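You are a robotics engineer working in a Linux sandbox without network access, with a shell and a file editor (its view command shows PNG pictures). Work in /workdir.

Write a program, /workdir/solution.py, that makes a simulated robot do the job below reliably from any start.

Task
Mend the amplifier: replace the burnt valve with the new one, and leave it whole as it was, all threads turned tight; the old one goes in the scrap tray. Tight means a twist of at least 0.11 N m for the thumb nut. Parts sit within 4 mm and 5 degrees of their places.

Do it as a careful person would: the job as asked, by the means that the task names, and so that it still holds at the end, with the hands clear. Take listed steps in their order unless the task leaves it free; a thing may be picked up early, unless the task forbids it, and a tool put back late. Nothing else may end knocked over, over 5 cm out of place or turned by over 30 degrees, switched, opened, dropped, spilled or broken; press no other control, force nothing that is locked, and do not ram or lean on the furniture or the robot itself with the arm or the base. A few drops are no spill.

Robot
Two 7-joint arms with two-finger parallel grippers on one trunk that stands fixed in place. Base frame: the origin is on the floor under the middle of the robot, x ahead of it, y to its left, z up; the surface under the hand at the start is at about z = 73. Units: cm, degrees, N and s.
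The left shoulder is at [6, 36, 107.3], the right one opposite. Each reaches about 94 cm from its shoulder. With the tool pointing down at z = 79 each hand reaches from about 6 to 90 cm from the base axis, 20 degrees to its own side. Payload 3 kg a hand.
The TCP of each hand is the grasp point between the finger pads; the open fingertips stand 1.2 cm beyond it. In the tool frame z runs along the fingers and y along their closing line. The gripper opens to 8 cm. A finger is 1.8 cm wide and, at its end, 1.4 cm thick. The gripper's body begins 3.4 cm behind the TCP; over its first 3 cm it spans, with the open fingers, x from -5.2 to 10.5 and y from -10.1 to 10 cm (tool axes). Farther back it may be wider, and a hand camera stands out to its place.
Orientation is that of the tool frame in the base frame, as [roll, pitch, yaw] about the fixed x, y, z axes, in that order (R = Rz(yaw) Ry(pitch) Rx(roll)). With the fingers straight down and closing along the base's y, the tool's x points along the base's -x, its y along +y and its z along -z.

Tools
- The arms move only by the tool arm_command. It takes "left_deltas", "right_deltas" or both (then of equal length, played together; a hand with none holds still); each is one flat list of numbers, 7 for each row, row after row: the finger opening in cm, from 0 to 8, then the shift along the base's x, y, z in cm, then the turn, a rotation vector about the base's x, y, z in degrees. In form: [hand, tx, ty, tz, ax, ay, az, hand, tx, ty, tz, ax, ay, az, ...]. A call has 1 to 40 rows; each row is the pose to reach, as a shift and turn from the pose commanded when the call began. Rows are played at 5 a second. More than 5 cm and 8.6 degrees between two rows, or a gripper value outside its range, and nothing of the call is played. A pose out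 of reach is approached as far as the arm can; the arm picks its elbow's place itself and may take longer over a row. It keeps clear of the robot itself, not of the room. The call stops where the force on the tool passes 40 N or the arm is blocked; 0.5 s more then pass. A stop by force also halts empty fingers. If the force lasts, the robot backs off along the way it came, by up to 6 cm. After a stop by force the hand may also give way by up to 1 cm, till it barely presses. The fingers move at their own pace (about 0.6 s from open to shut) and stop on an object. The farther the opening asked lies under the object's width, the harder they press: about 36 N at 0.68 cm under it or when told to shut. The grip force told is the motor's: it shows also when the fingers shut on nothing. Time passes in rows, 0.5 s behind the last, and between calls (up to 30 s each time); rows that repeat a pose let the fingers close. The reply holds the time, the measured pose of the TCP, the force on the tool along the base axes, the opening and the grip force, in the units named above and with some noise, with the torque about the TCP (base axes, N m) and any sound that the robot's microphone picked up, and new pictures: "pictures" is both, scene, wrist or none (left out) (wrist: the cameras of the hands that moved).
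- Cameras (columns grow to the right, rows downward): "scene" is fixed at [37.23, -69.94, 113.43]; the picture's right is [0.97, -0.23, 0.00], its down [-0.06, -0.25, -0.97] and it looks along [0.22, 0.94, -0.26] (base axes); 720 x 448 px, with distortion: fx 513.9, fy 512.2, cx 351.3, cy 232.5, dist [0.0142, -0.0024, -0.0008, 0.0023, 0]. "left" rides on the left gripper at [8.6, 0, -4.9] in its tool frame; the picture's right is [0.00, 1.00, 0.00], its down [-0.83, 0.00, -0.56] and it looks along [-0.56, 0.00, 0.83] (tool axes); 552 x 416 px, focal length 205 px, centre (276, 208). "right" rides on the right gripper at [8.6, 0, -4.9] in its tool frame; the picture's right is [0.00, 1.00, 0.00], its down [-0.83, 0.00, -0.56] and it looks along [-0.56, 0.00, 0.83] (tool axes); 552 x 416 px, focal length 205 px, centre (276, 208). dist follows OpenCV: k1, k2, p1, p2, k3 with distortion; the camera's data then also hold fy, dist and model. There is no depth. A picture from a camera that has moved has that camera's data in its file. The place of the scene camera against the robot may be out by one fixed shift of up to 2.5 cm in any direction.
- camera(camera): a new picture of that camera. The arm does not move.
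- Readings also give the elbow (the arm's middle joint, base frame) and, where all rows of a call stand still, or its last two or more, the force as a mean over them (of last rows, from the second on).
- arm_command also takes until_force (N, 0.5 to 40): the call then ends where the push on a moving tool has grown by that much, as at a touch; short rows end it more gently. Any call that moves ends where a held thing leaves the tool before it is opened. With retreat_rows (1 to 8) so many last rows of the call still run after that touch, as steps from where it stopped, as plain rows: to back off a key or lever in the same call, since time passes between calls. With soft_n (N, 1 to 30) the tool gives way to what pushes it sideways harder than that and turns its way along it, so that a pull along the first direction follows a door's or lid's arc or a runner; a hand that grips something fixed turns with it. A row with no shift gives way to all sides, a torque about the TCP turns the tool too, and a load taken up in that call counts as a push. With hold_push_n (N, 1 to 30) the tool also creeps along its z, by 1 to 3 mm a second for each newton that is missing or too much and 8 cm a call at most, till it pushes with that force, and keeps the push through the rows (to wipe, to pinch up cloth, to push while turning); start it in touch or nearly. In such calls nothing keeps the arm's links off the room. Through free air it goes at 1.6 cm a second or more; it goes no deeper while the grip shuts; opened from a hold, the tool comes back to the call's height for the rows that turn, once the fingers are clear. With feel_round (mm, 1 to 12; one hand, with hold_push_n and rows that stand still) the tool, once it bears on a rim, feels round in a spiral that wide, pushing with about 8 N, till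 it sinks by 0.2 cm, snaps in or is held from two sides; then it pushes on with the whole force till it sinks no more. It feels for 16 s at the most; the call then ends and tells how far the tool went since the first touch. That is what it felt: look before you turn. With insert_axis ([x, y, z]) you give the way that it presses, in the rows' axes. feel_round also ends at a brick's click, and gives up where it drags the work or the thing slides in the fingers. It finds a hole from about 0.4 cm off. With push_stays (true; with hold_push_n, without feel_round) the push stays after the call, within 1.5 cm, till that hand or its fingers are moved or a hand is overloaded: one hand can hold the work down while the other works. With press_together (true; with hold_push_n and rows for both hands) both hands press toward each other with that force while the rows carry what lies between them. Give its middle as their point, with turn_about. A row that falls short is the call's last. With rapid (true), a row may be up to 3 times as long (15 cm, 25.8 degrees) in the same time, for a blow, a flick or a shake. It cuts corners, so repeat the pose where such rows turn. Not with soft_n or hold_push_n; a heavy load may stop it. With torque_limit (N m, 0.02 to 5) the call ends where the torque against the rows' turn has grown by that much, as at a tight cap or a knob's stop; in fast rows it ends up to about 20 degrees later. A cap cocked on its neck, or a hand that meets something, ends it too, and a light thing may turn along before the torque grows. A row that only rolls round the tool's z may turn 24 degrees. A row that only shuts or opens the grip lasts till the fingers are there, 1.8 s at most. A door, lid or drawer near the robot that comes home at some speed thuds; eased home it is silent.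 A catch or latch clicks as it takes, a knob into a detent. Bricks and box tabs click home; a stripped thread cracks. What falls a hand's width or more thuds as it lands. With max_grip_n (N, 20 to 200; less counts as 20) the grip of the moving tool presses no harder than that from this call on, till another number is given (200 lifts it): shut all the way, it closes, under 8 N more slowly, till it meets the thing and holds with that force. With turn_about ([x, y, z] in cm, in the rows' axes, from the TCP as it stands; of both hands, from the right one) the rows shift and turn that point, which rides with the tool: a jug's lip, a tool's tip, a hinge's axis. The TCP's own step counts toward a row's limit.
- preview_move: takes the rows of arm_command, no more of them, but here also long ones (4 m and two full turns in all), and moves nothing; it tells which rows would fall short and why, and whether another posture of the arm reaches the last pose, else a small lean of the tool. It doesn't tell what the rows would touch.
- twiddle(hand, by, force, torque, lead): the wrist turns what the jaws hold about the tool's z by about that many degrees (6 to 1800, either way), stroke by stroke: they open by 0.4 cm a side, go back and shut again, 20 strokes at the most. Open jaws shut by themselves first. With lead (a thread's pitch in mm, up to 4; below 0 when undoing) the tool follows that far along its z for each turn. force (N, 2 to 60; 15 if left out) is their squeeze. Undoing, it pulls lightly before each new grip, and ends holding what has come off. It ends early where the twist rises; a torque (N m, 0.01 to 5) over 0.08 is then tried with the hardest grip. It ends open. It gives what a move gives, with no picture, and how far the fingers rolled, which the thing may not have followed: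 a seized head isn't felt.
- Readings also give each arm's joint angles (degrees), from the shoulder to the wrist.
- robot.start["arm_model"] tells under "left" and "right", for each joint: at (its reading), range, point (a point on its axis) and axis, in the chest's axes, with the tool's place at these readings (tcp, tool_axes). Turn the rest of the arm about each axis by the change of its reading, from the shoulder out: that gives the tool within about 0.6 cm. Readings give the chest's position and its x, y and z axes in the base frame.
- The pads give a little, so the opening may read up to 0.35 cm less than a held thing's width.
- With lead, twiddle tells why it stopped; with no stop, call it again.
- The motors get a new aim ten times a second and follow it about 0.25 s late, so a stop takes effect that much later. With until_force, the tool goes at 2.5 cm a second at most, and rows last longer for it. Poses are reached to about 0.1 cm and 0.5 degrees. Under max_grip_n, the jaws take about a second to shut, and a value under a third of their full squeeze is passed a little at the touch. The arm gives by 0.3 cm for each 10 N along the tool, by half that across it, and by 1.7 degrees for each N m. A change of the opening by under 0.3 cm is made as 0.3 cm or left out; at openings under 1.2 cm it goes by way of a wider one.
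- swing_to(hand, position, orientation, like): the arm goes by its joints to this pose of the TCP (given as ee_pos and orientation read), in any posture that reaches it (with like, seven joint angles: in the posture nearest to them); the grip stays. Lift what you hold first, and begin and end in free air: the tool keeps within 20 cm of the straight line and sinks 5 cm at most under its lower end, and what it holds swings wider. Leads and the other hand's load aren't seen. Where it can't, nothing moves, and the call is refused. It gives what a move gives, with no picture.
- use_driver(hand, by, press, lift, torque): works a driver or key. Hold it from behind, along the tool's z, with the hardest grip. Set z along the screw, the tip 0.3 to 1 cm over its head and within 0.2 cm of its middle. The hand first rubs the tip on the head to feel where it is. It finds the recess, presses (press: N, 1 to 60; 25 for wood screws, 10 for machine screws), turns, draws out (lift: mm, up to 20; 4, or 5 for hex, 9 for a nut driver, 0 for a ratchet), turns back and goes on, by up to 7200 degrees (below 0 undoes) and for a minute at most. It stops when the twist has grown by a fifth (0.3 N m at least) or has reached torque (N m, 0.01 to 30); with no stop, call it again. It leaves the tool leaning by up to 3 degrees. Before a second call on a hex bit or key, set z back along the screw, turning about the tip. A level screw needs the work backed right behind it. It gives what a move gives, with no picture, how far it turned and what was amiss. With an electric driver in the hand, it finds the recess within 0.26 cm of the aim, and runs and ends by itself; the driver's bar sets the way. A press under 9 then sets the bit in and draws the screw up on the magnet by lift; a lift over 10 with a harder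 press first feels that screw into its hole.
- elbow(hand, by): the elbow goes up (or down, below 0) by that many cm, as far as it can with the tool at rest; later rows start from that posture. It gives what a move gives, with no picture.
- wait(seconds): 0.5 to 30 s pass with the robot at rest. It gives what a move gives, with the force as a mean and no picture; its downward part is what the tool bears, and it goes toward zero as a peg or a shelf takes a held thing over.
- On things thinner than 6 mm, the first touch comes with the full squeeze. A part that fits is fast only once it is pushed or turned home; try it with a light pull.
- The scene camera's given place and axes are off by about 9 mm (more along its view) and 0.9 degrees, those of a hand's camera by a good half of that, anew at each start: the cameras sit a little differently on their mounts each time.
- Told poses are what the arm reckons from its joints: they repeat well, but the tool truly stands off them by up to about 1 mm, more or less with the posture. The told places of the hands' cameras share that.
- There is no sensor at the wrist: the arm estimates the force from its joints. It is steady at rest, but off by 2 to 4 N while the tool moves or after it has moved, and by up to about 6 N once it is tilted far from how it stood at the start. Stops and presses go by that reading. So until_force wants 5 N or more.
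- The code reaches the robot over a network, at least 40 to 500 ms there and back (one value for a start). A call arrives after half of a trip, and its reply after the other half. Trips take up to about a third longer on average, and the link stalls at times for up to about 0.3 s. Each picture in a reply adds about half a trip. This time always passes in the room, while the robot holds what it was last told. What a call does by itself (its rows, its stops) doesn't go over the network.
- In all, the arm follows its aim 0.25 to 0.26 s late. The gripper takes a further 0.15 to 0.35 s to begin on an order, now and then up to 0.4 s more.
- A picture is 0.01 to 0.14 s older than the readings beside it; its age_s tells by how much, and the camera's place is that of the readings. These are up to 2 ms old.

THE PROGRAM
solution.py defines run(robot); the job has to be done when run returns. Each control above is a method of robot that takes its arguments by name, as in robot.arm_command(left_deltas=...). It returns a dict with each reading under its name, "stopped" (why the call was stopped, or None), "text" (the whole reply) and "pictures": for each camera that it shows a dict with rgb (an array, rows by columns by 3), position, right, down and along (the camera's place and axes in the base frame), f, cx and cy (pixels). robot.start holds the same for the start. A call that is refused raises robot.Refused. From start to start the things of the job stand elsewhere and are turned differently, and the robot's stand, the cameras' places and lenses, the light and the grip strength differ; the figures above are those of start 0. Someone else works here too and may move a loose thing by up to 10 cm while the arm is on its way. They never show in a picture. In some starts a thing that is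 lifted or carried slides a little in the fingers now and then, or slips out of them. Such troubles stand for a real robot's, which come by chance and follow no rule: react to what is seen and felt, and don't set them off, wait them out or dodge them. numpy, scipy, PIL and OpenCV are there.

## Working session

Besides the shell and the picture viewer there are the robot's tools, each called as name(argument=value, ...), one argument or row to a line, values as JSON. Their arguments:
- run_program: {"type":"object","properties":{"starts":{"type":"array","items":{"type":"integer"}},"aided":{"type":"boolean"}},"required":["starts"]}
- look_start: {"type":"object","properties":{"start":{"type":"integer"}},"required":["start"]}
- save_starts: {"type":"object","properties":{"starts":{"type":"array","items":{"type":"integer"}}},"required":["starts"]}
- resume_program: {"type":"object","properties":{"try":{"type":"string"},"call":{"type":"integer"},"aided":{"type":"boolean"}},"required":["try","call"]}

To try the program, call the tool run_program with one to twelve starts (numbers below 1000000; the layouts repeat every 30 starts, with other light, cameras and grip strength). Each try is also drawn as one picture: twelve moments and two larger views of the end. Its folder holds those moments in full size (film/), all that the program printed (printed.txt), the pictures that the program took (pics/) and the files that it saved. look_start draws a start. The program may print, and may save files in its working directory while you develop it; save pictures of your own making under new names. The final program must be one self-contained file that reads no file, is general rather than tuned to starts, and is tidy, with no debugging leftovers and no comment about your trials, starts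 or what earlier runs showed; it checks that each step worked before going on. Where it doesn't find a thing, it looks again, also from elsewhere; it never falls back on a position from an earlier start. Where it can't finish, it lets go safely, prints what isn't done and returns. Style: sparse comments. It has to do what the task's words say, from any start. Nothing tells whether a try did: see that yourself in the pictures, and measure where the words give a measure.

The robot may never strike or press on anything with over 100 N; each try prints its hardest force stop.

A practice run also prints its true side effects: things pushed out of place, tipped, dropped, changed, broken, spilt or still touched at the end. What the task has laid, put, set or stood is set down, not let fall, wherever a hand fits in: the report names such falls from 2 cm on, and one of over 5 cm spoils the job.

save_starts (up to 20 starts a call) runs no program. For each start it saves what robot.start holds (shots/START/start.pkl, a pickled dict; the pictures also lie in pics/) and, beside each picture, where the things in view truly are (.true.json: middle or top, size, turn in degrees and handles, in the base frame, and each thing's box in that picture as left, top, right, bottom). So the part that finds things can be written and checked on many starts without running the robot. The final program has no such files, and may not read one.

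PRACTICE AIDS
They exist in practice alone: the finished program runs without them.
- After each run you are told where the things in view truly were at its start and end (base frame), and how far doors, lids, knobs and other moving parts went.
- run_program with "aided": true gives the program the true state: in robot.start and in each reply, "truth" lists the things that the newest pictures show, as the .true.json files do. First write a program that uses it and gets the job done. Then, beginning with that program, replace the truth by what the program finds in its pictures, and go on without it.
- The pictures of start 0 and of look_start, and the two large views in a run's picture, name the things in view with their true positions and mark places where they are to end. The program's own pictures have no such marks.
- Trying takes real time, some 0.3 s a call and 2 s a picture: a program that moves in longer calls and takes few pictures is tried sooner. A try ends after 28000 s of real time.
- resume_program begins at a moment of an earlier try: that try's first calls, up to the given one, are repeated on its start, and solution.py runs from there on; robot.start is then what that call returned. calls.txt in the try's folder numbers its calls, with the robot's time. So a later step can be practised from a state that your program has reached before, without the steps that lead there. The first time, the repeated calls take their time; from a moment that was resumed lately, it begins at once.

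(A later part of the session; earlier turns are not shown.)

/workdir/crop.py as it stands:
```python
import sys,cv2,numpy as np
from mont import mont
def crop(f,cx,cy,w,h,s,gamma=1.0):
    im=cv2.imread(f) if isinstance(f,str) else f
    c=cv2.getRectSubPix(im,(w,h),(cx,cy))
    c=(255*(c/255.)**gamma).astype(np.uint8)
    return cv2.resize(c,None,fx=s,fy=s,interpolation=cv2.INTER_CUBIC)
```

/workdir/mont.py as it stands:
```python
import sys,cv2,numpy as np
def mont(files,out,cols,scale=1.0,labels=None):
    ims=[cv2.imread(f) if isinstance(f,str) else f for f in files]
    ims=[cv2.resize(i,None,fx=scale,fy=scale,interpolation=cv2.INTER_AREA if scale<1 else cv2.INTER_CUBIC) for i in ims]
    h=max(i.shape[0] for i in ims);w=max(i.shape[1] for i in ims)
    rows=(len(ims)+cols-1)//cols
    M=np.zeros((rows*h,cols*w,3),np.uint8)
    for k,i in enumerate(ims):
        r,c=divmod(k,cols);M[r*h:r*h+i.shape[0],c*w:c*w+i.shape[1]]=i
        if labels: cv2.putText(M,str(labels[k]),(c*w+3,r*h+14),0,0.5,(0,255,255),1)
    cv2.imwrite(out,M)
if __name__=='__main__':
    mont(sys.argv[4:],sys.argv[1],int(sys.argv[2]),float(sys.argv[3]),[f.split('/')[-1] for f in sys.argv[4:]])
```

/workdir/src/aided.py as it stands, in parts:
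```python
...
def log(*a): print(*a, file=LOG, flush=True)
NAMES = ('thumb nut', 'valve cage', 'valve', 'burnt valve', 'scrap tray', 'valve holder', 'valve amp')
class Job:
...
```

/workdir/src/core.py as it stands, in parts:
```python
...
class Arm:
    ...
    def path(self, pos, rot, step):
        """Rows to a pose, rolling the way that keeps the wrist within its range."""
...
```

```bash
cd /workdir; cut -c1-170 runs/015_start0/log.txt | grep -v "^names" | sed 's/thumb nut//; s/  */ /g' | sed -n '1,14p;40,140p'
```

```text
7 nut_on [55.8, 0.2, 89.5] tool [-0. -0. 6.5] yaw -90.0 tilt 0 gap 3.2 q [ 28 19 8 111 -3 50 102]
7 nut_on [61.4, 0.2, 89.5] tool [-2.5 5. 6.5] yaw -90.0 tilt 0 gap 3.2 q [ 28 19 8 111 -3 50 102]
err [ 0.01 -0.04 0.02]
strokes [55.75 0.18 90.8 ] [0.1 0.7 0. ] [ -7. 32. 46. 111. -31. 49. -110.]
pull None
8 nut_held [55.8, 0.2, 95.3] tool [-0. -0. 0.7] yaw -89.0 tilt 0 gap 1.86 q [ -10 27 50 110 -26 54 -113]
8 nut_held [61.4, 0.2, 89.5] tool [ 5.4 -1.4 6.5] yaw -90.0 tilt 0 gap 1.86 q [ -10 27 50 110 -26 54 -113]
9 nut_spot [41.5, 3.7, 80.2] tool [0.1 0. 0.7] yaw 105.0 tilt 0 gap 1.86 q [ 20 27 26 129 -25 28 66]
down None
10 nut_parked [41.6, 3.6, 73.6] tool [-0. -0. 7.4] yaw 105.0 tilt 0 gap 2.97 q [ 21 27 25 129 -24 28 65]
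11 nut_on [61.4, 0.2, 89.5] tool [0.1 0. 6.5] yaw -90.0 tilt 0 gap 3.27 q [ 16 28 20 99 -11 56 107]
err [ 0.01 -0.01 0.03]
strokes [61.35 0.17 90.81] [0.1 1.8 0.1] [ -14. 48. 57. 98. -45. 61. -104.]
pull None
grip True 0.92
31 cage_held valve cage [58.6, 9.0, 98.1] tool [-0. -0. 5.9] yaw -90.0 tilt 0 gap 0.92 q [ 82 17 -59 111 17 61 -74]
32 cage_spot valve cage [57.6, 37.0, 98.2] tool [0. 0. 5.8] yaw -90.0 tilt 0 gap 0.92 q [ 75 -13 -74 127 -15 58 -80]
 stop left 392.0 [57.61 36.99 85.25] stopped in row 7 (left hand): the force on the tool changed by as much as was asked; the commanded pose now lies on the row's line, 
down 85.25
33 cage_parked valve cage [57.6, 37.0, 79.3] tool [ 0. -0. 12.7] yaw -90.0 tilt 0 gap 4.03 q [ 61 17 -62 133 23 42 -107]
['burnt valve', 'covered pickup', 'leaflet', 'open-coil pickup', 'scrap', 'scrap tray', '', 'valve', 'valve amp', 'valve cage', 'valve damper', 'valve holder']
35 damper_on valve damper [58.6, 7.3, 87.3] tool [-0.1 -0. 7.7] yaw -90.0 tilt 0 gap 5.52 q [ 77 26 -52 114 26 52 -79]
grip True 3.93
36 damper_held valve damper [58.6, 7.3, 94.7] tool [-0. 0. 0.3] yaw -90.0 tilt 0 gap 3.93 q [ 77 26 -52 114 26 52 -79]
37 damper_spot valve damper [42.6, 39.0, 81.7] tool [ 0. -0. 0.3] yaw 0.0 tilt 0 gap 3.93 q [ 112 -11 -124 160 -33 16 18]
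 stop left 414.9 [42.55 39.04 74.22] stopped in row 6 (left hand): the force on the tool changed by as much as was asked; the commanded pose now lies on the row's line, 
down 74.22
38 damper_parked valve damper [42.7, 39.0, 73.7] tool [0. 0.1 9.3] yaw 0.0 tilt 0 gap 5.54 q [ 95 -14 -109 159 -40 20 24]
40 burnt burnt valve [58.6, 4.4, 83.3] tool [-0.1 -0.1 12.7] yaw -90.0 tilt 0 gap 4.39 q [ 66 23 -38 111 17 52 -70]
grip True 2.9
 heard 432.0 None ['heard: pop']
41 burnt_held burnt valve [58.7, 4.4, 96.7] tool [-0. 0. 2.3] yaw -90.0 tilt 0 gap 2.9 q [ 66 20 -38 109 14 56 -69]
42 burnt_held burnt valve [45.1, -0.1, 99.7] tool [-0. -0.1 2.3] yaw 0.0 tilt 0 gap 2.9 q [ 88 1 -45 126 1 54 42]
43 side12 burnt valve [45.1, 0.0, 99.7] tool [-2.1 -0.1 12.1] yaw 0.0 tilt 0 gap 4.97 q [ 18 8 -12 148 96 89 -156]
in None True 3.08
46 side_held burnt valve [44.9, 0.0, 99.7] tool [-2.1 0.1 0.1] yaw 0.0 tilt 0 gap 3.08 q [ 26 12 -3 143 112 80 -156]
47 lying_held burnt valve [45.0, -9.9, 97.6] tool [-2.1 -0. -0. ] yaw 0.0 tilt 89 gap 3.08 q [ 18 -8 14 143 3 45 -61]
48 tray scrap tray [68.3, -14.0, 74.6] tool [-3.1 0. 21.4] yaw -90.0 tilt 0 gap 3.08 q [ 16 21 5 107 -2 52 22]
tray 0.55 (180, 0, 0, 0, 0, 0)
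49 tray_over burnt valve [68.3, -13.9, 82.9] tool [-2.2 -0. 0. ] yaw 0.0 tilt 90 gap 3.08 q [ 5 38 14 103 -13 41 -64]
49 tray_over scrap tray [68.3, -14.0, 74.6] tool [-2.1 -0. 8.3] yaw -90.0 tilt 0 gap 3.08 q [ 5 38 14 103 -13 41 -64]
down None [ 68.3 -16.05 75. ]
50 tray_done burnt valve [68.5, -13.9, 74.9] tool [-2.2 -0.2 10.1] yaw 0.0 tilt 92 gap 3.77 q [ 4 36 15 103 -13 43 -64]
{'name': 'valve', 'centre': [45.6, -5.2, 74.5], 'size': [3.2, 3.2, 8.8], 'yaw': 46.0, 'tilt': 92, 'foot_top_z': [72.6, 76.5]}
grasp 0.56 (3, 0, 20, 0) 0.76
53 hover valve [45.6, -5.2, 74.5] tool [2.8 1. 8. ] yaw 46.0 tilt 92 gap 5.2 q [ 22 19 17 137 -14 25 -105]
down None
grip True 2.92
54 lying_held valve [46.5, -5.2, 82.6] tool [ 3.6 0.6 -0.1] yaw 65.0 tilt 92 gap 2.92 q [ 20 19 19 137 -14 25 -105]
down None
{'name': 'valve', 'centre': [38.2, -19.9, 74.5], 'size': [3.2, 3.2, 8.8], 'yaw': -30.0, 'tilt': 92, 'foot_top_z': [72.6, 76.5]}
grasp 0.91 (-2.05, 0, 0, 0) 1.05
58 hover valve [38.2, -19.9, 74.5] tool [-2.1 -0. 8. ] yaw -30.0 tilt 92 gap 4.3 q [ 1 1 23 166 -2 13 -34]
down None
grip True 3.22
59 lying_held valve [38.4, -19.9, 82.5] tool [-2.2 -0.3 0. ] yaw -26.0 tilt 92 gap 3.22 q [ -3 1 27 166 -2 13 -34]
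60 side_held valve [45.1, -0.1, 99.8] tool [-2.2 -0.2 -0.1] yaw -80.0 tilt 6 gap 3.22 q [ 13 12 11 142 110 78 -157]
down None True 2.88
65 new_held valve [45.1, -0.1, 99.8] tool [-0. -0.1 2.3] yaw -80.0 tilt 6 gap 2.88 q [ 86 1 -44 126 1 54 42]
66 socket valve [58.6, 4.3, 97.8] tool [-0.1 -0.1 2.2] yaw -170.0 tilt 6 gap 2.88 q [ 68 20 -41 109 15 57 -69]
67 socket2 valve [58.6, 10.2, 83.3] tool [ 5.8 -0.1 5.7] yaw -90.0 tilt 0 gap 2.88 q [ 64 30 -35 112 24 45 -74]
67 socket2 valve [58.7, 4.3, 86.8] tool [-0.1 0. 2.2] yaw -170.0 tilt 6 gap 2.88 q [ 64 30 -35 112 24 45 -74]
 stop left 555.9 [58.75 4.36 86.68] stopped in row 8 (left hand): the force on the tool changed by as much as was asked; the commanded pose now lies on the row's line, 
touch 86.68 [ 1.1 -0.3 1.3]
 heard 559.7 stopped in row 15 (left hand): the force on the tool changed by as much as was asked; the commanded pose now lies on the row's line, as far along as the too
 stop left 559.7 [58.54 4.66 85.45] stopped in row 15 (left hand): the force on the tool changed by as much as was asked; the commanded pose now lies on the row's line,
press [58.54 4.66 85.45] [-2.9 1.4 4.8] stopped in row 15 (left hand): the force on the tool changed by as much as was asked; the commanded pose now lies on the row's 
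69 damper_bench valve damper [42.7, 39.0, 73.7] tool [-0.1 0.1 9.2] yaw 0.0 tilt 0 gap 5.45 q [ 57 6 -58 161 18 17 -18]
grip True 3.93
70 damper_held valve damper [42.7, 38.9, 82.3] tool [ 0.1 -0. 0.6] yaw 0.0 tilt 0 gap 3.93 q [ 55 6 -55 161 17 17 -17]
71 damper_over valve damper [58.7, 7.3, 94.4] tool [0.1 0.1 0.6] yaw -90.0 tilt 0 gap 3.93 q [ 69 23 -43 114 20 51 -75]
 stop left 587.2 [58.66 7.21 87.88] stopped in row 12 (left hand): the force on the tool changed by as much as was asked; the commanded pose now lies on the row's line,
down 87.88
72 damper_done valve damper [58.7, 7.3, 87.3] tool [0. 0.1 7.7] yaw -90.0 tilt 0 gap 5.54 q [ 68 22 -42 114 19 51 -74]
73 cage_bench valve cage [57.6, 37.0, 79.3] tool [-0. -0. 12.7] yaw -90.0 tilt 0 gap 4.05 q [ 55 14 -56 133 17 40 -104]
grip True 0.92
74 cage_held valve cage [57.6, 37.0, 98.2] tool [-0. 0. 5.8] yaw -90.0 tilt 0 gap 0.92 q [ 61 -7 -60 127 -8 56 -86]
75 cage_over valve cage [58.6, 8.9, 98.2] tool [-0. 0. 5.7] yaw -90.0 tilt 0 gap 0.92 q [ 71 13 -47 112 10 60 -70]
way None
76 cage_near valve cage [58.6, 8.9, 87.4] tool [-0.1 0. 5.8] yaw -90.0 tilt 0 gap 0.92 q [ 67 23 -42 117 20 48 -76]
down None
77 cage_done valve cage [58.7, 9.0, 85.5] tool [-0. 0.1 12.5] yaw -90.0 tilt 0 gap 4.03 q [ 68 18 -43 115 15 53 -73]
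78 nut_bench [41.6, 24.7, 73.6] tool [ 0. -0.1 7.4] yaw -154.0 tilt 0 gap 3.22 q [ 63 11 -39 159 28 14 -3]
grip True 1.89
79 nut_held [41.6, 24.7, 80.2] tool [0. 0. 0.8] yaw -154.0 tilt 1 gap 1.89 q [ 62 11 -38 159 28 14 -2]
80 stud [55.8, 17.8, 95.2] tool [-0. 0. 0.8] yaw -74.0 tilt 1 gap 1.89 q [ 60 7 -41 129 7 46 95]
 stop left 634.1 [55.79 17.77 91.22] stopped in row 8 (left hand): the force on the tool changed by as much as was asked; the commanded pose now lies on the row's line, 
touch 91.22 [55.79 17.77 91.22] [ 0.6 -0.4 0.3]
 stop left 640.3 [55.78 17.81 90.78] stopped in row 3 (left hand): it sank and bears again, or is held from two sides; the commanded pose is now the measured one
feel stopped in row 3 (left hand): it sank and bears again, or is held from two sides; the commanded pose is now the measured one [55.78 17.81 90.78]
strokes [55.78 17.84 90.27] [ 0.8 -0.6 1.6] [ 30. 12. -10. 131. 3. 37. -132.]
82 nut_done [55.8, 17.8, 89.5] tool [-0.1 0. 6.5] yaw -108.0 tilt 0 gap 2.76 q [ 30 6 -10 130 1 45 -131]
83 nut_bench [41.6, 30.4, 73.6] tool [-0.1 -0. 7.4] yaw -165.0 tilt 0 gap 3.17 q [ 14 6 -5 162 2 12 7]
grip True 1.91
84 nut_held [41.6, 30.4, 80.2] tool [ 0. -0. 0.8] yaw -165.0 tilt 0 gap 1.91 q [ 15 6 -5 162 3 12 7]
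85 stud [55.8, 17.8, 89.5] tool [0.7 5.6 6.5] yaw -108.0 tilt 0 gap 1.91 q [ 15 14 3 118 -1 48 101]
85 stud [61.4, 17.7, 95.2] tool [0. 0. 0.8] yaw -83.0 tilt 0 gap 1.91 q [ 15 14 3 118 -1 48 101]
 stop left 731.7 [61.36 17.85 90.8 ] stopped in row 10 (left hand): the force on the tool changed by as much as was asked; the commanded pose now lies on the row's line,
touch 90.8 [61.36 17.85 90.8 ] [ 0.5 -0.5 2. ]
strokes [61.32 17.78 90.33] [-3.8 2.5 1.2] [ -16. 23. 35. 119. -19. 43. -117.]
87 nut_done [55.8, 17.8, 89.5] tool [-4.7 -3. 6.5] yaw -108.0 tilt 0 gap 2.85 q [ -18 17 38 118 -14 50 -120]
87 nut_done [61.4, 17.8, 89.5] tool [ 0.1 -0.1 6.5] yaw -113.0 tilt 0 gap 2.85 q [ -18 17 38 118 -14 50 -120]
88 nut_bench [41.6, 3.6, 73.6] tool [-0.1 0. 7.4] yaw 105.0 tilt 0 gap 3.17 q [ 7 32 38 128 -38 32 74]
grip True 1.84
89 nut_held [41.6, 3.6, 80.2] tool [-0.1 0.1 0.8] yaw 106.0 tilt 1 gap 1.84 q [ 7 32 38 128 -38 32 74]
90 stud [55.7, 0.1, 95.2] tool [-0.1 0. 0.8] yaw -88.0 tilt 1 gap 1.84 q [ -25 45 72 108 -48 65 -100]
 stop right 829.4 [55.77 0.21 90.84] stopped in row 10 (right hand): the force on the tool changed by as much as was asked; the commanded pose now lies on the row's lin
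touch 90.84 [55.77 0.21 90.84] [-1.1 0.7 0.9]
strokes [55.78 0.1 90.28] [1.8 0.7 0.5] [ 8. 27. 30. 112. -19. 46. 112.]
92 nut_done [55.7, 0.2, 89.5] tool [ 0.1 -0. 6.5] yaw -121.0 tilt 0 gap 2.81 q [ 6 21 32 111 -15 52 110]
93 nut_bench [41.5, 9.2, 73.6] tool [0.1 0. 7.4] yaw 119.0 tilt 0 gap 3.2 q [ 16 35 35 120 -36 35 76]
grip True 1.89
94 nut_held [41.6, 9.1, 80.3] tool [-0.1 0. 0.8] yaw 118.0 tilt 0 gap 1.89 q [ 16 35 35 120 -36 35 76]
95 stud [55.7, 0.2, 89.5] tool [-5.5 1.6 6.6] yaw -121.0 tilt 0 gap 1.89 q [ -17 46 64 96 -45 67 -104]
95 stud [61.4, 0.2, 95.3] tool [-0. -0.1 0.7] yaw -79.0 tilt 0 gap 1.89 q [ -17 46 64 96 -45 67 -104]
```

```bash
cd /workdir
f(){ cut -c1-150 runs/015_start$1/log.txt | grep -v "^names" | sed 's/thumb nut//; s/  */ /g; s/stopped in row.*//'; }; echo 19; f 19 | grep -E "nut_held|nut_spot|parked|DROP|heard|SETB|fail" | grep -v "89.5\]" | tail -22; echo 25; f 25 | sed -n '/tray_done/,/damper_bench/p' | grep -v "^{" | cut -c1-120; echo 10;  f 10 | tail -22 | grep -v fail
```

```text
19
9 nut_spot [39.6, -2.4, 80.1] tool [-0. 0. 0.8] yaw 124.0 tilt 0 gap 1.92 q [ 2 24 38 140 -36 25 70]
10 nut_parked [39.6, -2.3, 73.6] tool [-0. 0.1 7.4] yaw 124.0 tilt 0 gap 3.0 q [ 2 24 38 140 -36 26 71]
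12 nut_held [61.5, -9.8, 95.2] tool [ 0.1 -0. 0.8] yaw -80.0 tilt 0 gap 1.92 q [-38 49 76 108 -52 68 -98]
13 nut_spot [43.6, 1.3, 80.1] tool [-0. 0. 0.9] yaw 111.0 tilt 0 gap 1.86 q [ -1 33 43 128 -43 33 74]
14 nut_parked [43.6, 1.3, 73.6] tool [0. 0.1 7.4] yaw 111.0 tilt 0 gap 2.97 q [ -1 33 43 128 -43 33 74]
22 nut_held [55.7, 7.6, 95.2] tool [0.2 0. 0.8] yaw -76.0 tilt 1 gap 1.86 q [ 26 12 4 120 -1 48 101]
23 nut_spot [41.5, 14.6, 80.2] tool [ 0.1 -0.1 0.7] yaw -146.0 tilt 1 gap 1.86 q [ 26 12 5 153 -4 15 34]
24 nut_parked [41.5, 14.6, 73.6] tool [ 0.1 -0.1 7.4] yaw -146.0 tilt 0 gap 2.97 q [ 25 12 5 153 -4 15 34]
26 nut_held [61.3, 7.6, 95.2] tool [0.2 0. 0.8] yaw -74.0 tilt 0 gap 1.86 q [ 56 22 -32 109 15 52 90]
 heard 367.1 
DROP [49.34 15.45 95.98] 1.05
SETBACK it slipped out of the fingers
27 fail valve cage [58.6, -1.0, 85.5] tool [ -0.4 -18.9 10.5] yaw -90.0 tilt 0 gap 1.05 q [ 56 -3 -30 139 -2 43 55]
27 fail burnt valve [58.6, -5.6, 83.3] tool [ 1.8 -22.9 12.7] yaw -90.0 tilt 0 gap 1.05 q [ 56 -3 -30 139 -2 43 55]
27 fail scrap tray [46.2, -12.2, 74.6] tool [ 15.8 -22.8 21.5] yaw 87.0 tilt 0 gap 1.05 q [ 56 -3 -30 139 -2 43 55]
27 fail valve holder [61.1, -27.2, 73.9] tool [ 9.8 -43.1 22.2] yaw -109.0 tilt 0 gap 1.05 q [ 56 -3 -30 139 -2 43 55]
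27 fail valve amp [61.1, -1.0, 81.4] tool [ -2.6 -20. 14.6] yaw -90.0 tilt 0 gap 1.05 q [ 56 -3 -30 139 -2 43 55]
28 fail valve cage [58.6, -1.0, 85.5] tool [-13.8 44.9 22.7] yaw -90.0 tilt 0 gap 7.98 q [-36 -28 20 143 10 63 -23]
28 fail burnt valve [58.6, -5.6, 83.3] tool [-13.8 40.3 24.9] yaw -90.0 tilt 0 gap 7.98 q [-36 -28 20 143 10 63 -23]
28 fail scrap tray [46.2, -12.2, 74.6] tool [-1.3 33.7 33.5] yaw 87.0 tilt 0 gap 7.98 q [-36 -28 20 143 10 63 -23]
28 fail valve holder [61.1, -27.2, 73.9] tool [-16.2 18.7 34.2] yaw -109.0 tilt 0 gap 7.98 q [-36 -28 20 143 10 63 -23]
28 fail valve amp [61.1, -1.0, 81.4] tool [-16.3 44.9 26.8] yaw -90.0 tilt 0 gap 7.98 q [-36 -28 20 143 10 63 -23]
25
50 tray_done burnt valve [68.5, -18.9, 74.9] tool [-2.1 -0.2 10.1] yaw 0.0 tilt 92 gap 3.77 q [-11 36 26 106 -22 43 -62]
grasp -0.32 (0, 0, -10, -12) -0.1
53 hover valve [60.1, -12.7, 74.5] tool [0. 1.7 8.5] yaw -153.0 tilt 92 gap 4.71 q [ -2 29 23 126 -35 19 -58]
 stop right 505.6 [ 60. -12.76 76.8 ] 
down 76.8
grip False 1.83
54 lying_held valve [60.6, -13.1, 74.5] tool [0.6 1.3 8.6] yaw -179.0 tilt 92 gap 1.79 q [ -2 28 23 126 -35 19 -58]
down None
grasp -0.21 (-1, 0, -10, 0) -0.15
58 hover valve [60.6, -13.1, 74.5] tool [-1. 0.2 8. ] yaw -179.0 tilt 92 gap 4.71 q [-17 37 39 117 -37 39 -35]
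 stop right 534.3 [ 60.63 -14.08 77.41] 
down 77.41
grip False 1.79
59 lying_held valve [60.6, -13.1, 74.5] tool [-1. 0.2 8. ] yaw -179.0 tilt 92 gap 1.79 q [-17 36 38 117 -37 38 -35]
down None
grasp -0.21 (-1, 0, -10, 0) -0.15
63 hover valve [60.6, -13.1, 74.5] tool [-1. 0.1 8. ] yaw -179.0 tilt 92 gap 4.71 q [-27 44 50 115 -48 45 -28]
 stop right 562.7 [ 60.63 -14.1 77.41] 
down 77.41
grip False 1.81
64 lying_held valve [60.6, -13.1, 74.5] tool [-1. 0.1 8. ] yaw -179.0 tilt 92 gap 1.79 q [-27 44 50 115 -48 45 -29]
down None
grasp -0.21 (-1, 0, -10, 0) -0.15
68 hover valve [60.6, -13.1, 74.5] tool [-1. 0.1 8. ] yaw -179.0 tilt 92 gap 4.71 q [-28 45 52 115 -50 46 -28]
 stop right 591.3 [ 60.6 -14.12 77.44] 
down 77.44
grip False 1.79
69 lying_held valve [60.6, -13.1, 74.5] tool [-1. 0.1 8. ] yaw -179.0 tilt 92 gap 1.79 q [-28 44 51 115 -49 46 -28]
down None
grasp -0.21 (-1, 0, -10, 0) -0.15
73 hover valve [60.6, -13.1, 74.5] tool [-1. 0.1 8. ] yaw -179.0 tilt 92 gap 4.69 q [-29 46 53 115 -51 47 -27]
 stop right 619.6 [ 60.61 -14.04 77.42] 
down 77.42
grip False 1.79
74 lying_held valve [60.6, -13.1, 74.5] tool [-1. 0.1 8.1] yaw -179.0 tilt 92 gap 1.79 q [-29 45 52 115 -50 46 -28]
down None
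down None False 1.6
83 socket2 valve [58.6, 5.2, 83.3] tool [ 5.8 -0. 5.7] yaw -90.0 tilt 0 gap 1.6 q [ 56 31 -23 106 16 46 -65]
touch None [1.9 0.5 2.3]
press [58.56 -0.65 84.58] [0.3 0.9 3. ] None []
85 damper_bench valve damper [42.6, 33.9, 73.7] tool [-0.1 -0. 9.3] yaw 0.0 tilt 0 gap 5.5 q [ 50 4 -44 162 9 16 -3]
10
58 hover valve [46.3, -14.2, 74.5] tool [-2.1 -0.1 8.1] yaw -25.0 tilt 92 gap 4.3 q [ 78 18 -45 147 33 24 -62]
down None
grip True 3.22
59 lying_held valve [46.5, -14.3, 82.5] tool [-2.1 -0.2 0. ] yaw -21.0 tilt 92 gap 3.22 q [ 76 18 -44 147 32 24 -61]
60 side_held valve [45.2, 0.0, 99.7] tool [-2.1 -0.2 0. ] yaw -80.0 tilt 7 gap 3.22 q [ 119 -98 -105 149 -14 0 -93]
down None True 2.85
65 new_held valve [45.2, 0.0, 99.7] tool [-0.2 -0. 2.3] yaw -80.0 tilt 6 gap 2.85 q [ 43 0 0 126 0 54 43]
66 socket valve [68.5, -5.8, 97.6] tool [-0.2 -0.1 2.3] yaw -170.0 tilt 6 gap 2.85 q [ 32 42 3 67 -2 71 -55]
67 socket2 valve [68.5, 0.2, 83.3] tool [ 5.8 -0.1 5.7] yaw -90.0 tilt 0 gap 2.85 q [ 31 48 4 72 -3 59 -55]
67 socket2 valve [68.5, -5.8, 86.7] tool [-0.2 -0.1 2.4] yaw -170.0 tilt 6 gap 2.85 q [ 31 48 4 72 -3 59 -55]
 stop left 569.4 [68.63 -5.63 85.79] 
touch 85.79 [-1.1 0.6 2.5]
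press [68.68 -5.65 85.69] [-6.8 5.2 19.3] None []
69 damper_bench valve damper [52.5, 29.0, 73.7] tool [0. 0.1 9.3] yaw -1.0 tilt 0 gap 5.45 q [ 22 15 -12 142 8 24 3]
SETBACK the left hand did not arrive: out of reach
```

```bash
cd /workdir && cat > data.py <<'EOF'
import json,glob,numpy as np,cv2,os
def load(run):
    metas=[json.loads(l) for l in open(f'{run}/meta.jsonl')]
    files=[f for f in sorted(glob.glob(f'{run}/pics/*.png'),key=lambda f:int(os.path.basename(f).split('_')[0])) if not os.path.basename(f).startswith('000') and 'scene' not in f]
    for m,f in zip(metas,files):
        assert m['side'] in f,(m,f)
        m['file']=f; m['run']=run
    return metas
def pic(m):
    P=json.load(open(m['file'].replace('.png','.json'))); P['rgb']=cv2.imread(m['file'])[...,::-1].copy(); return P
def show(run,ns,out='v/a.png',cols=3,scale=1.0):
    from mont import mont
    M={m['n']:m for m in load(run)}
    mont([M[n]['file'] for n in ns],out,cols,scale,[f"{n} {M[n]['tag']}" for n in ns])
if __name__=='__main__':
    import sys
    show('runs/'+sys.argv[1],[int(x) for x in sys.argv[4:]],cols=int(sys.argv[2]),scale=float(sys.argv[3]))
EOF
python3 data.py 015_start0 3 1.0 43 47 58 59 60 61 63 64 65; tail -8 runs/015_start10/calls.txt; grep fail runs/015_start10/log.txt | head -1 | cut -c1-200; tail -3 runs/015_start10/meta.jsonl | cut -c1-330
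```

```text
262 581.8 s arm_command
263 581.9 s camera
264 583.0 s arm_command
265 585.0 s arm_command
266 588.5 s wait
267 588.6 s camera
268 588.8 s camera
269 588.9 s camera
70 fail thumb nut [51.5, 20.3, 73.6] tool [ 1.3 -8.7  1.8] yaw -163.0 tilt 0 gap 5.45 q [ 21  28 -10 139  12  14   0]
{"n": 69, "tag": "damper_bench", "side": "left", "pos": [52.58, 28.95, 82.95], "rot": [[-0.9999695385116513, 0.0034784615812638, -0.006987299465665201], [0.0034905663505109363, 0.9999924271125192, -0.0017209486237378482], [0.006981260297961552, -0.0017452858334771914, -0.999974107655799]], "gap": 5.45, "truth": [{"name": "valve 
{"n": 70, "tag": "fail", "side": "left", "pos": [52.89, 28.92, 75.65], "rot": [[-0.9998751095828475, 0.01564863294538449, 0.0022103220645148017], [0.015707293388214423, 0.9994373601830759, 0.029635181873925477], [-0.0017453283658983088, 0.029666198900848637, -0.9995583377030428]], "gap": 5.45, "truth": [{"name": "valve damper", 
{"n": 71, "tag": "fail", "side": "right", "pos": [44.93, -46.0, 108.03], "rot": [[-0.9999923845803574, 0.003484537853166807, 0.0017574917469903462], [0.0034906460986588506, 0.9999878366189082, 0.0034845378531668065], [-0.001745328365898309, 0.00349064609865885, -0.9999923845803574]], "gap": 8.0, "truth": [{"name": "valve damper"
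```

View /workdir/v/a.png

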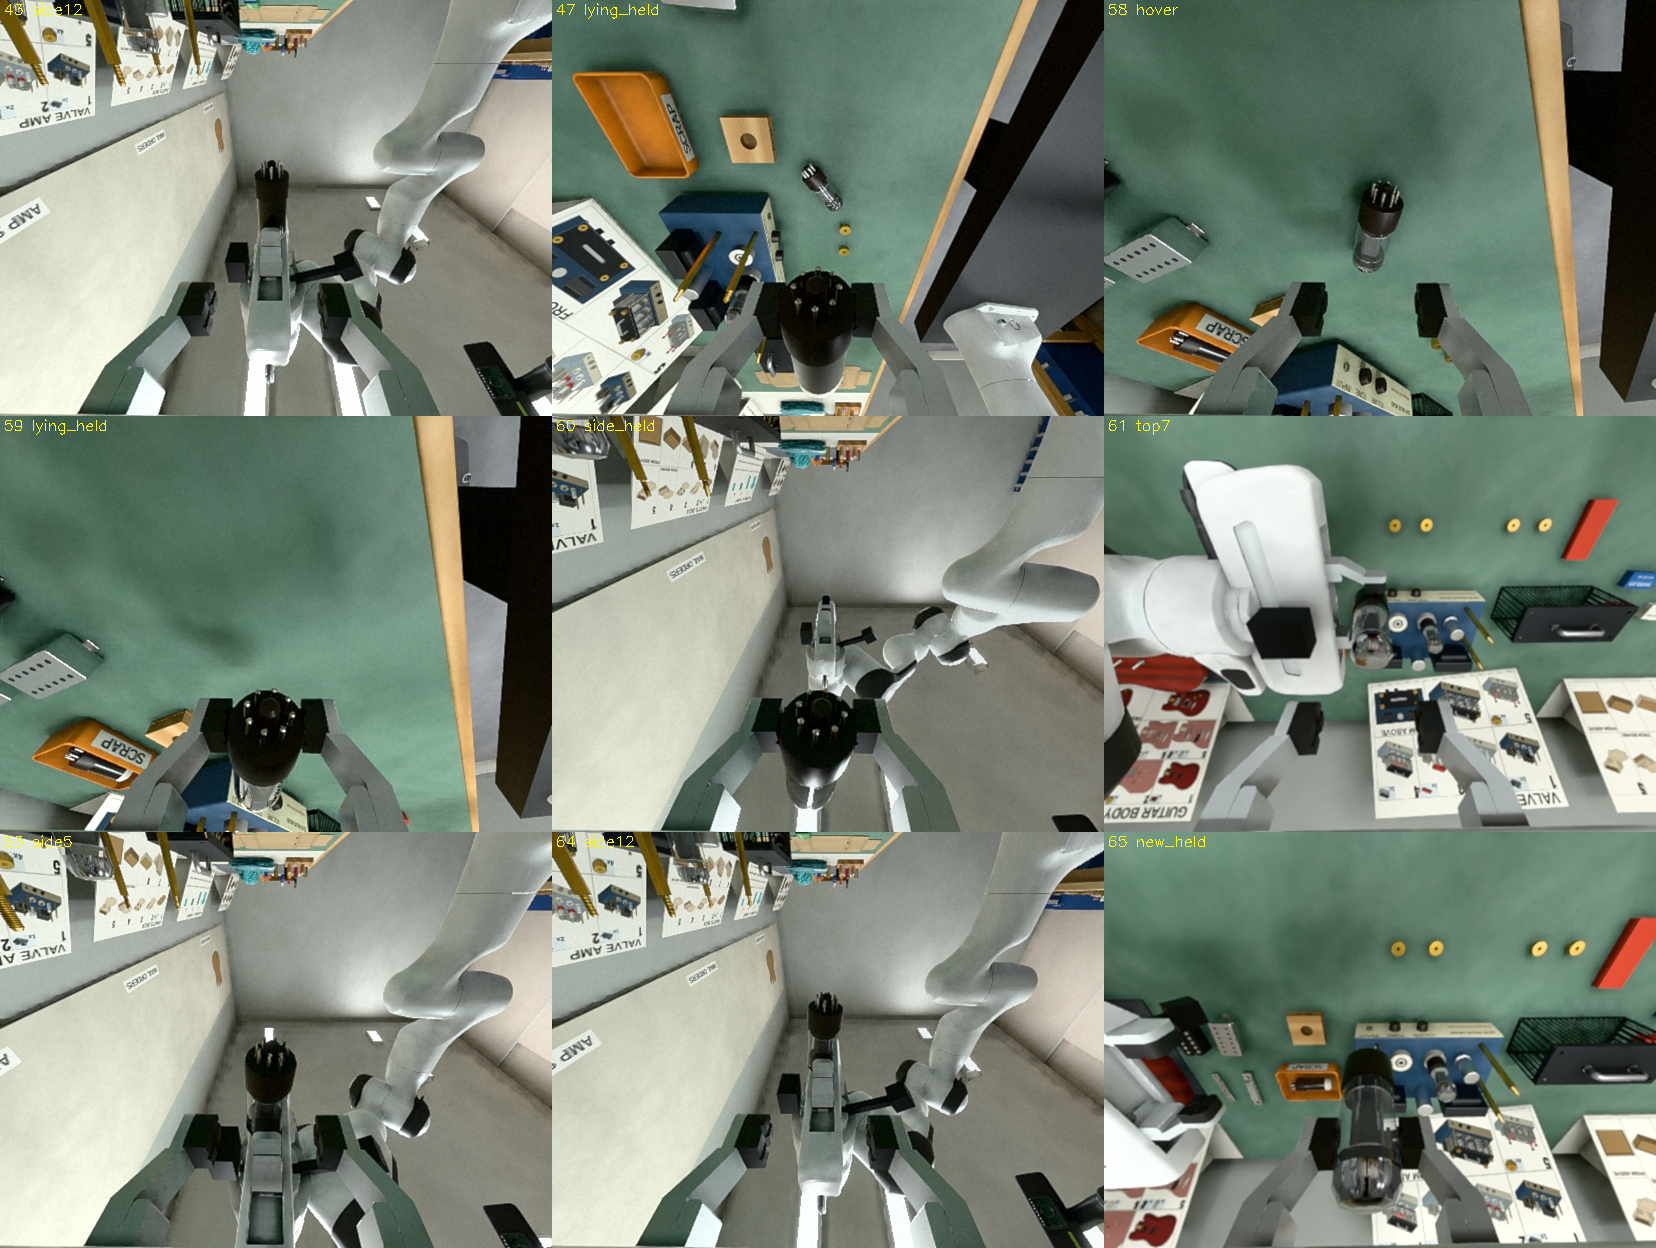

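```bash
cd /workdir && python3 - <<'EOF'
from data import *
from mont import mont
M=load('runs/015_start10'); N=load('runs/015_start19')
sc=lambda r:sorted(glob.glob(f'runs/{r}/pics/*scene.png'))[-1]
mont([M[68]['file'],M[69]['file'],cv2.resize(cv2.imread(sc('015_start10')),(552,344)),N[26]['file'],N[27]['file'],cv2.resize(cv2.imread(sc('015_start19')),(552,344))],'v/a.png',3,1.0)
for m in M[68:]: print([(t['centre'],t['yaw'],t['tilt']) for t in m['truth'] if t['name']=='valve damper'])
for m in N[26:]: print([(t['centre'],t['yaw'],t['tilt']) for t in m['truth'] if t['name'] in('thumb nut','scrap tray')])
print([[t['centre'] for t in m['truth'] if t['name'] in('scrap tray',)] for m in N])
EOF
grep DROP -B2 runs/015_start19/log.txt
```

```text
[([52.5, 29.0, 73.7], -1.0, 0)]
[([53.7, 36.5, 73.7], 35.0, 0)]
[([53.7, 36.5, 73.7], 35.0, 0)]
[([41.5, 14.6, 73.6], -146.0, 0), ([49.5, -3.8, 74.0], -24.0, 90), ([39.6, -2.3, 73.6], 124.0, 0), ([43.6, 1.3, 73.6], 111.0, 0), ([46.2, -12.2, 74.6], 87.0, 0)]
[([41.5, 14.6, 73.6], -146.0, 0), ([49.5, -3.8, 74.0], -24.0, 90), ([39.6, -2.3, 73.6], 124.0, 0), ([43.6, 1.3, 73.6], 111.0, 0), ([46.2, -12.2, 74.6], 87.0, 0)]
[[[46.2, -11.8, 74.6]], [[46.2, -11.8, 74.6]], [[46.2, -11.8, 74.6]], [[46.2, -11.8, 74.6]], [[46.2, -11.8, 74.6]], [[46.2, -11.8, 74.6]], [[46.2, -11.8, 74.6]], [[46.2, -11.8, 74.6]], [[46.2, -11.8, 74.6]], [[46.2, -11.8, 74.6]], [[46.2, -11.8, 74.6]], [[46.2, -11.8, 74.6]], [[46.2, -11.8, 74.6]], [[46.2, -11.8, 74.6]], [[46.2, -11.8, 74.6]], [], [[46.2, -11.8, 74.6]], [[46.2, -11.8, 74.6]], [[46.2, -11.8, 74.6]], [[46.2, -11.8, 74.6]], [[46.2, -11.8, 74.6]], [[46.2, -11.8, 74.6]], [[46.2, -11.8, 74.6]], [[46.2, -11.8, 74.6]], [[46.2, -11.8, 74.6]], [[46.2, -11.8, 74.6]], [[46.2, -12.2, 74.6]], [[46.2, -12.2, 74.6]]]
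26 nut_held thumb nut [61.3, 7.6, 95.2] tool [0.2 0.  0.8] yaw -74.0 tilt 0 gap 1.86 q [ 56  22 -32 109  15  52  90]
  heard 367.1 stopped in row 7 (left hand): the held thing left the tool; the commanded pose is now the measured one ['heard: thud']
DROP [49.34 15.45 95.98] 1.05
```

View /workdir/v/a.png

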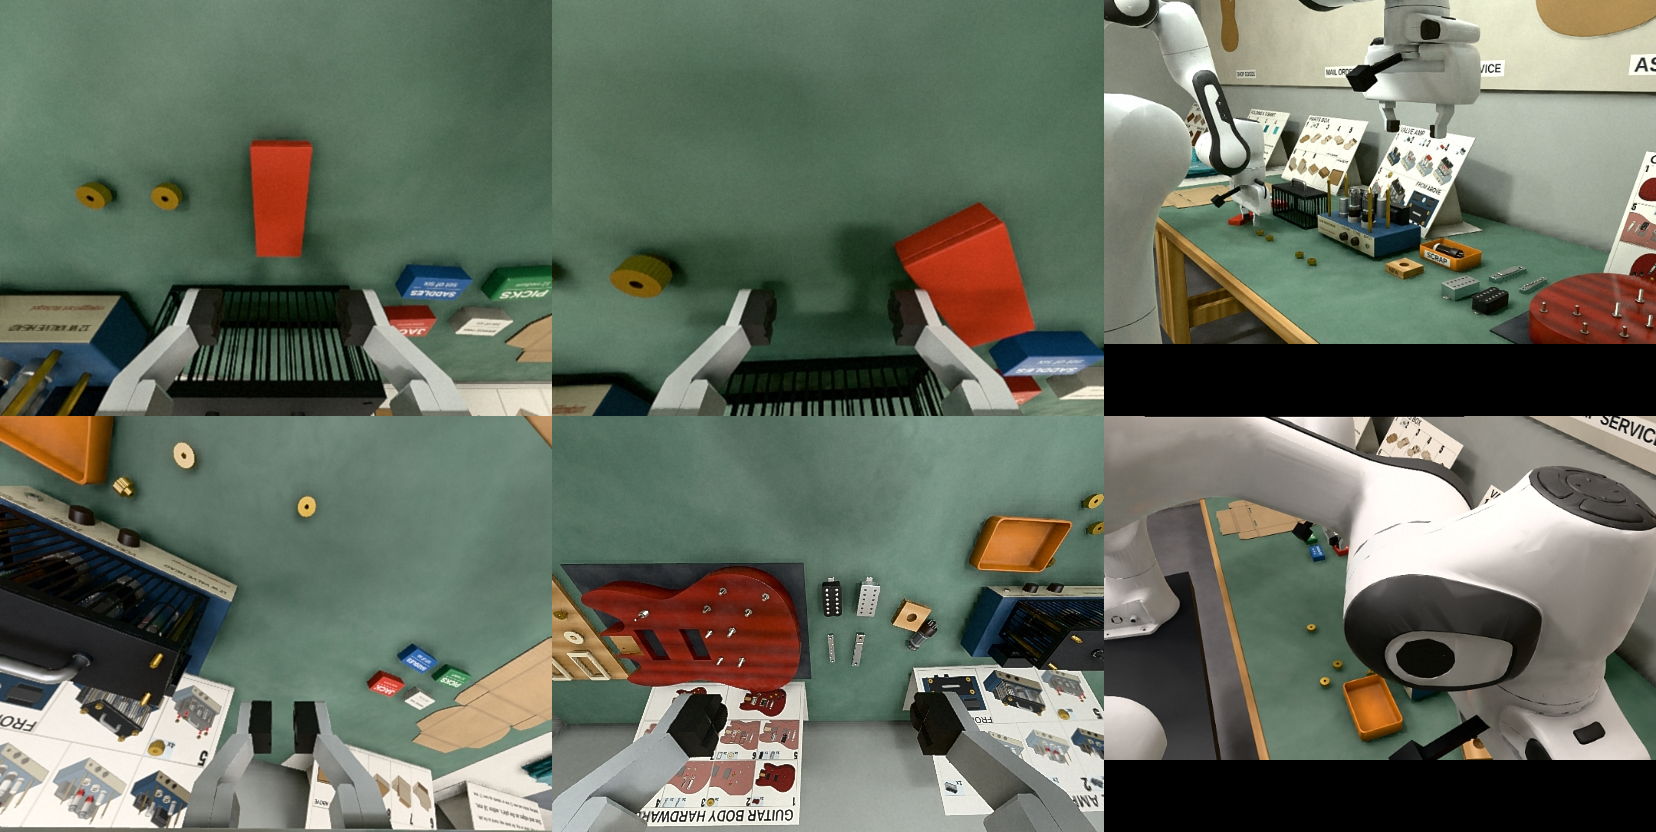

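```bash
cd /workdir
python3 -c "
from data import *
print([(m['n'],m['tag']) for m in load('runs/015_start0') if m['n'] in (3,5,7,8,10,29,30,31,33,35,36,39,40,67,68,75,76,80)])"; python3 data.py 015_start0 3 1.0 4 7 8 29 31 33 35 39 40
```

```text
[(3, 'calib'), (5, 'calib'), (7, 'nut_on'), (8, 'nut_held'), (10, 'nut_parked'), (29, 'cage_on'), (30, 'cage_gripped'), (31, 'cage_held'), (33, 'cage_parked'), (35, 'damper_on'), (36, 'damper_held'), (39, 'valves'), (40, 'burnt'), (67, 'socket2'), (68, 'new_done'), (75, 'cage_over'), (76, 'cage_near'), (80, 'stud')]
```

View /workdir/v/a.png

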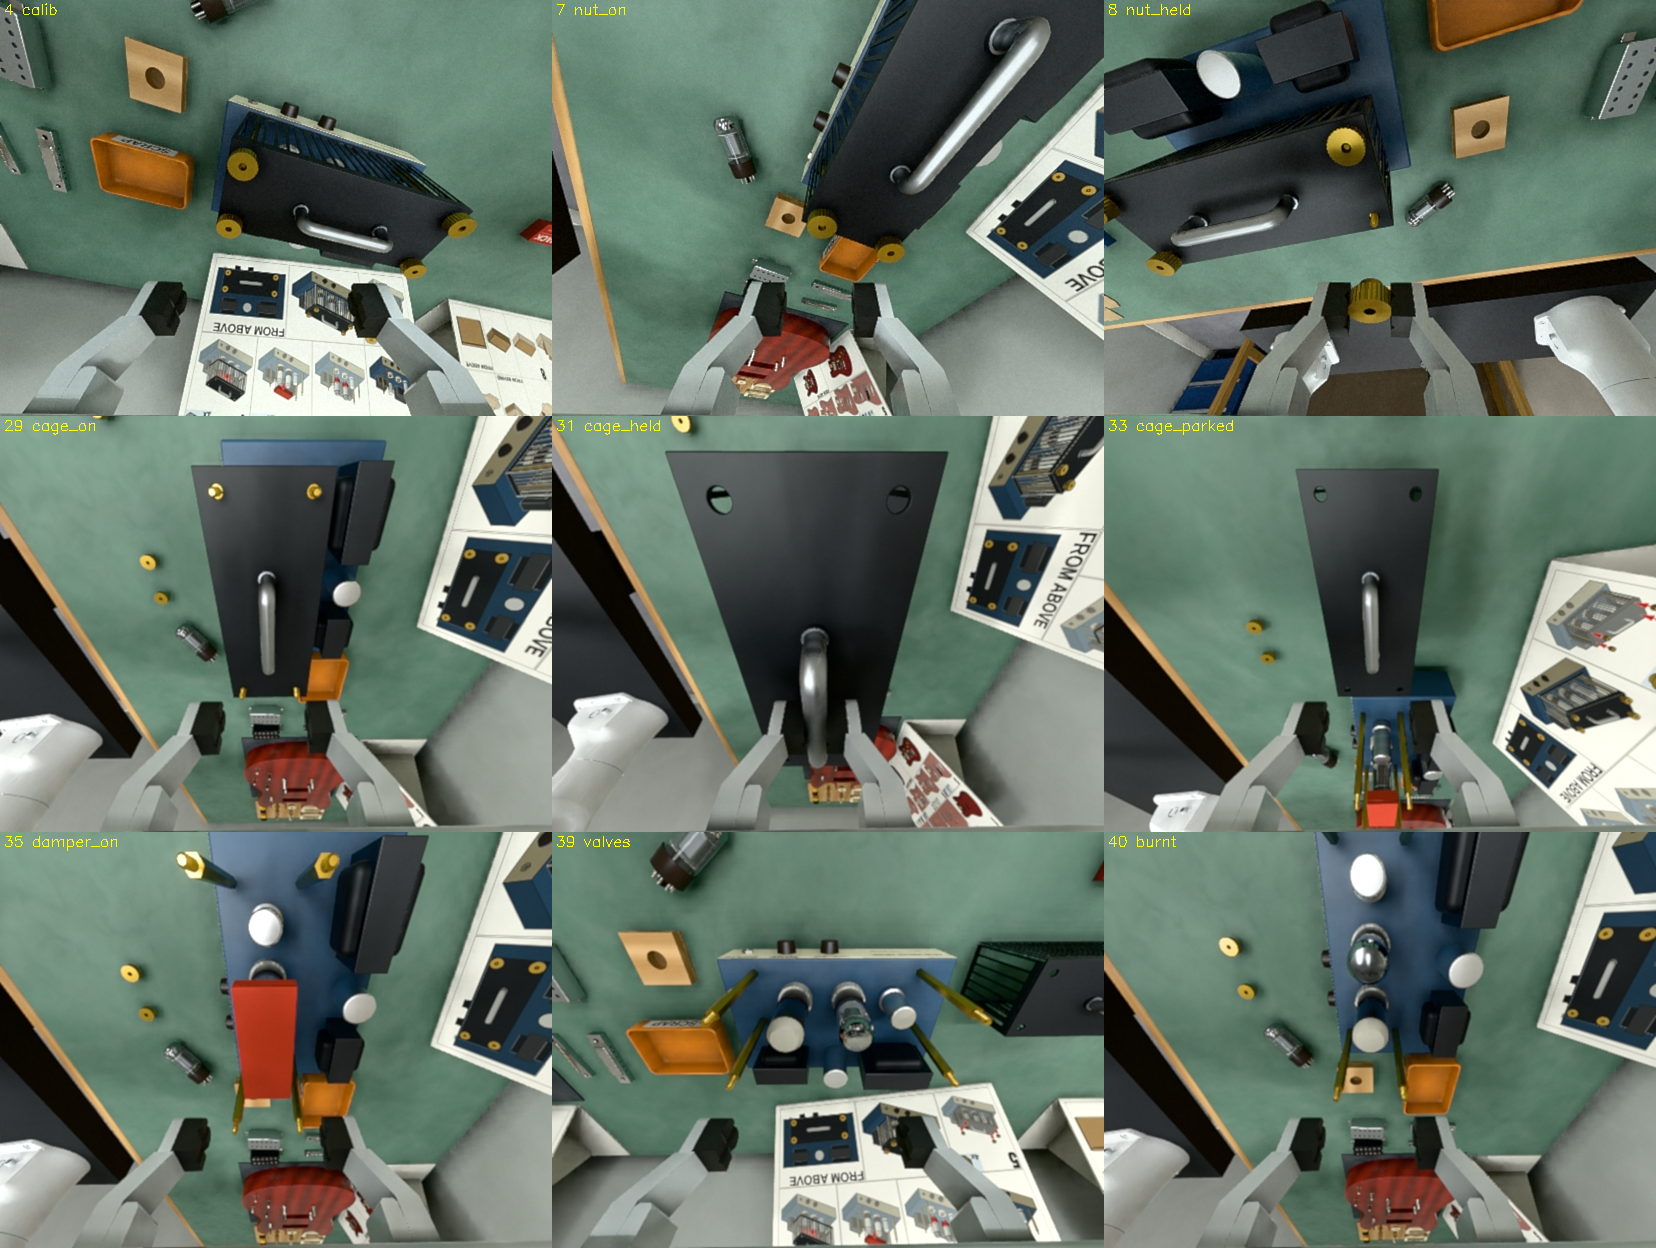

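```bash
cd /workdir && python3 - <<'EOF'
from data import *
from mont import mont
from crop import crop
def pr(P,p):
    q=np.array([P['right'],P['down'],P['along']])@(np.array(p)-P['position']); return np.array([P['cx'],P['cy']])+P['f']*q[:2]/q[2]
ims=[];lab=[]
def add(m,p,w=70):
    P=pic(m); u=pr(P,p); ims.append(crop(m['file'],float(u[0]),float(u[1]),w,w,280/w)); lab.append(f"{m['run'][-2:]} {m['n']} {m['tag']}")
for r in ('015_start0','015_start25'):
    M=load('runs/'+r)
    for m in [m for m in M if m['tag']=='stud'][:3]: add(m,[m['pos'][0],m['pos'][1],89.4],40)
M=load('runs/015_start0')
for m in [m for m in M if m['tag']=='stud2'][:2]: add(m,[m['pos'][0],m['pos'][1],90.8])
for r in ('015_start0','015_start10','015_start25','015_start19'):
    M=load('runs/'+r); m=[m for m in M if m['tag']=='nut_on'][1]; add(m,[m['pos'][0],m['pos'][1],89.5],46)
for r in ('015_start0','015_start10','015_start25'):
    M=load('runs/'+r)
    for m in [m for m in M if m['tag'] in('find','hover')][:4]:
        add(m,[t for t in m['truth'] if t['name']=='valve' and t['tilt']>10][0]['centre'],110)
mont(ims,'v/a.png',6,1,lab)
EOF
```

```text
(no output)
```

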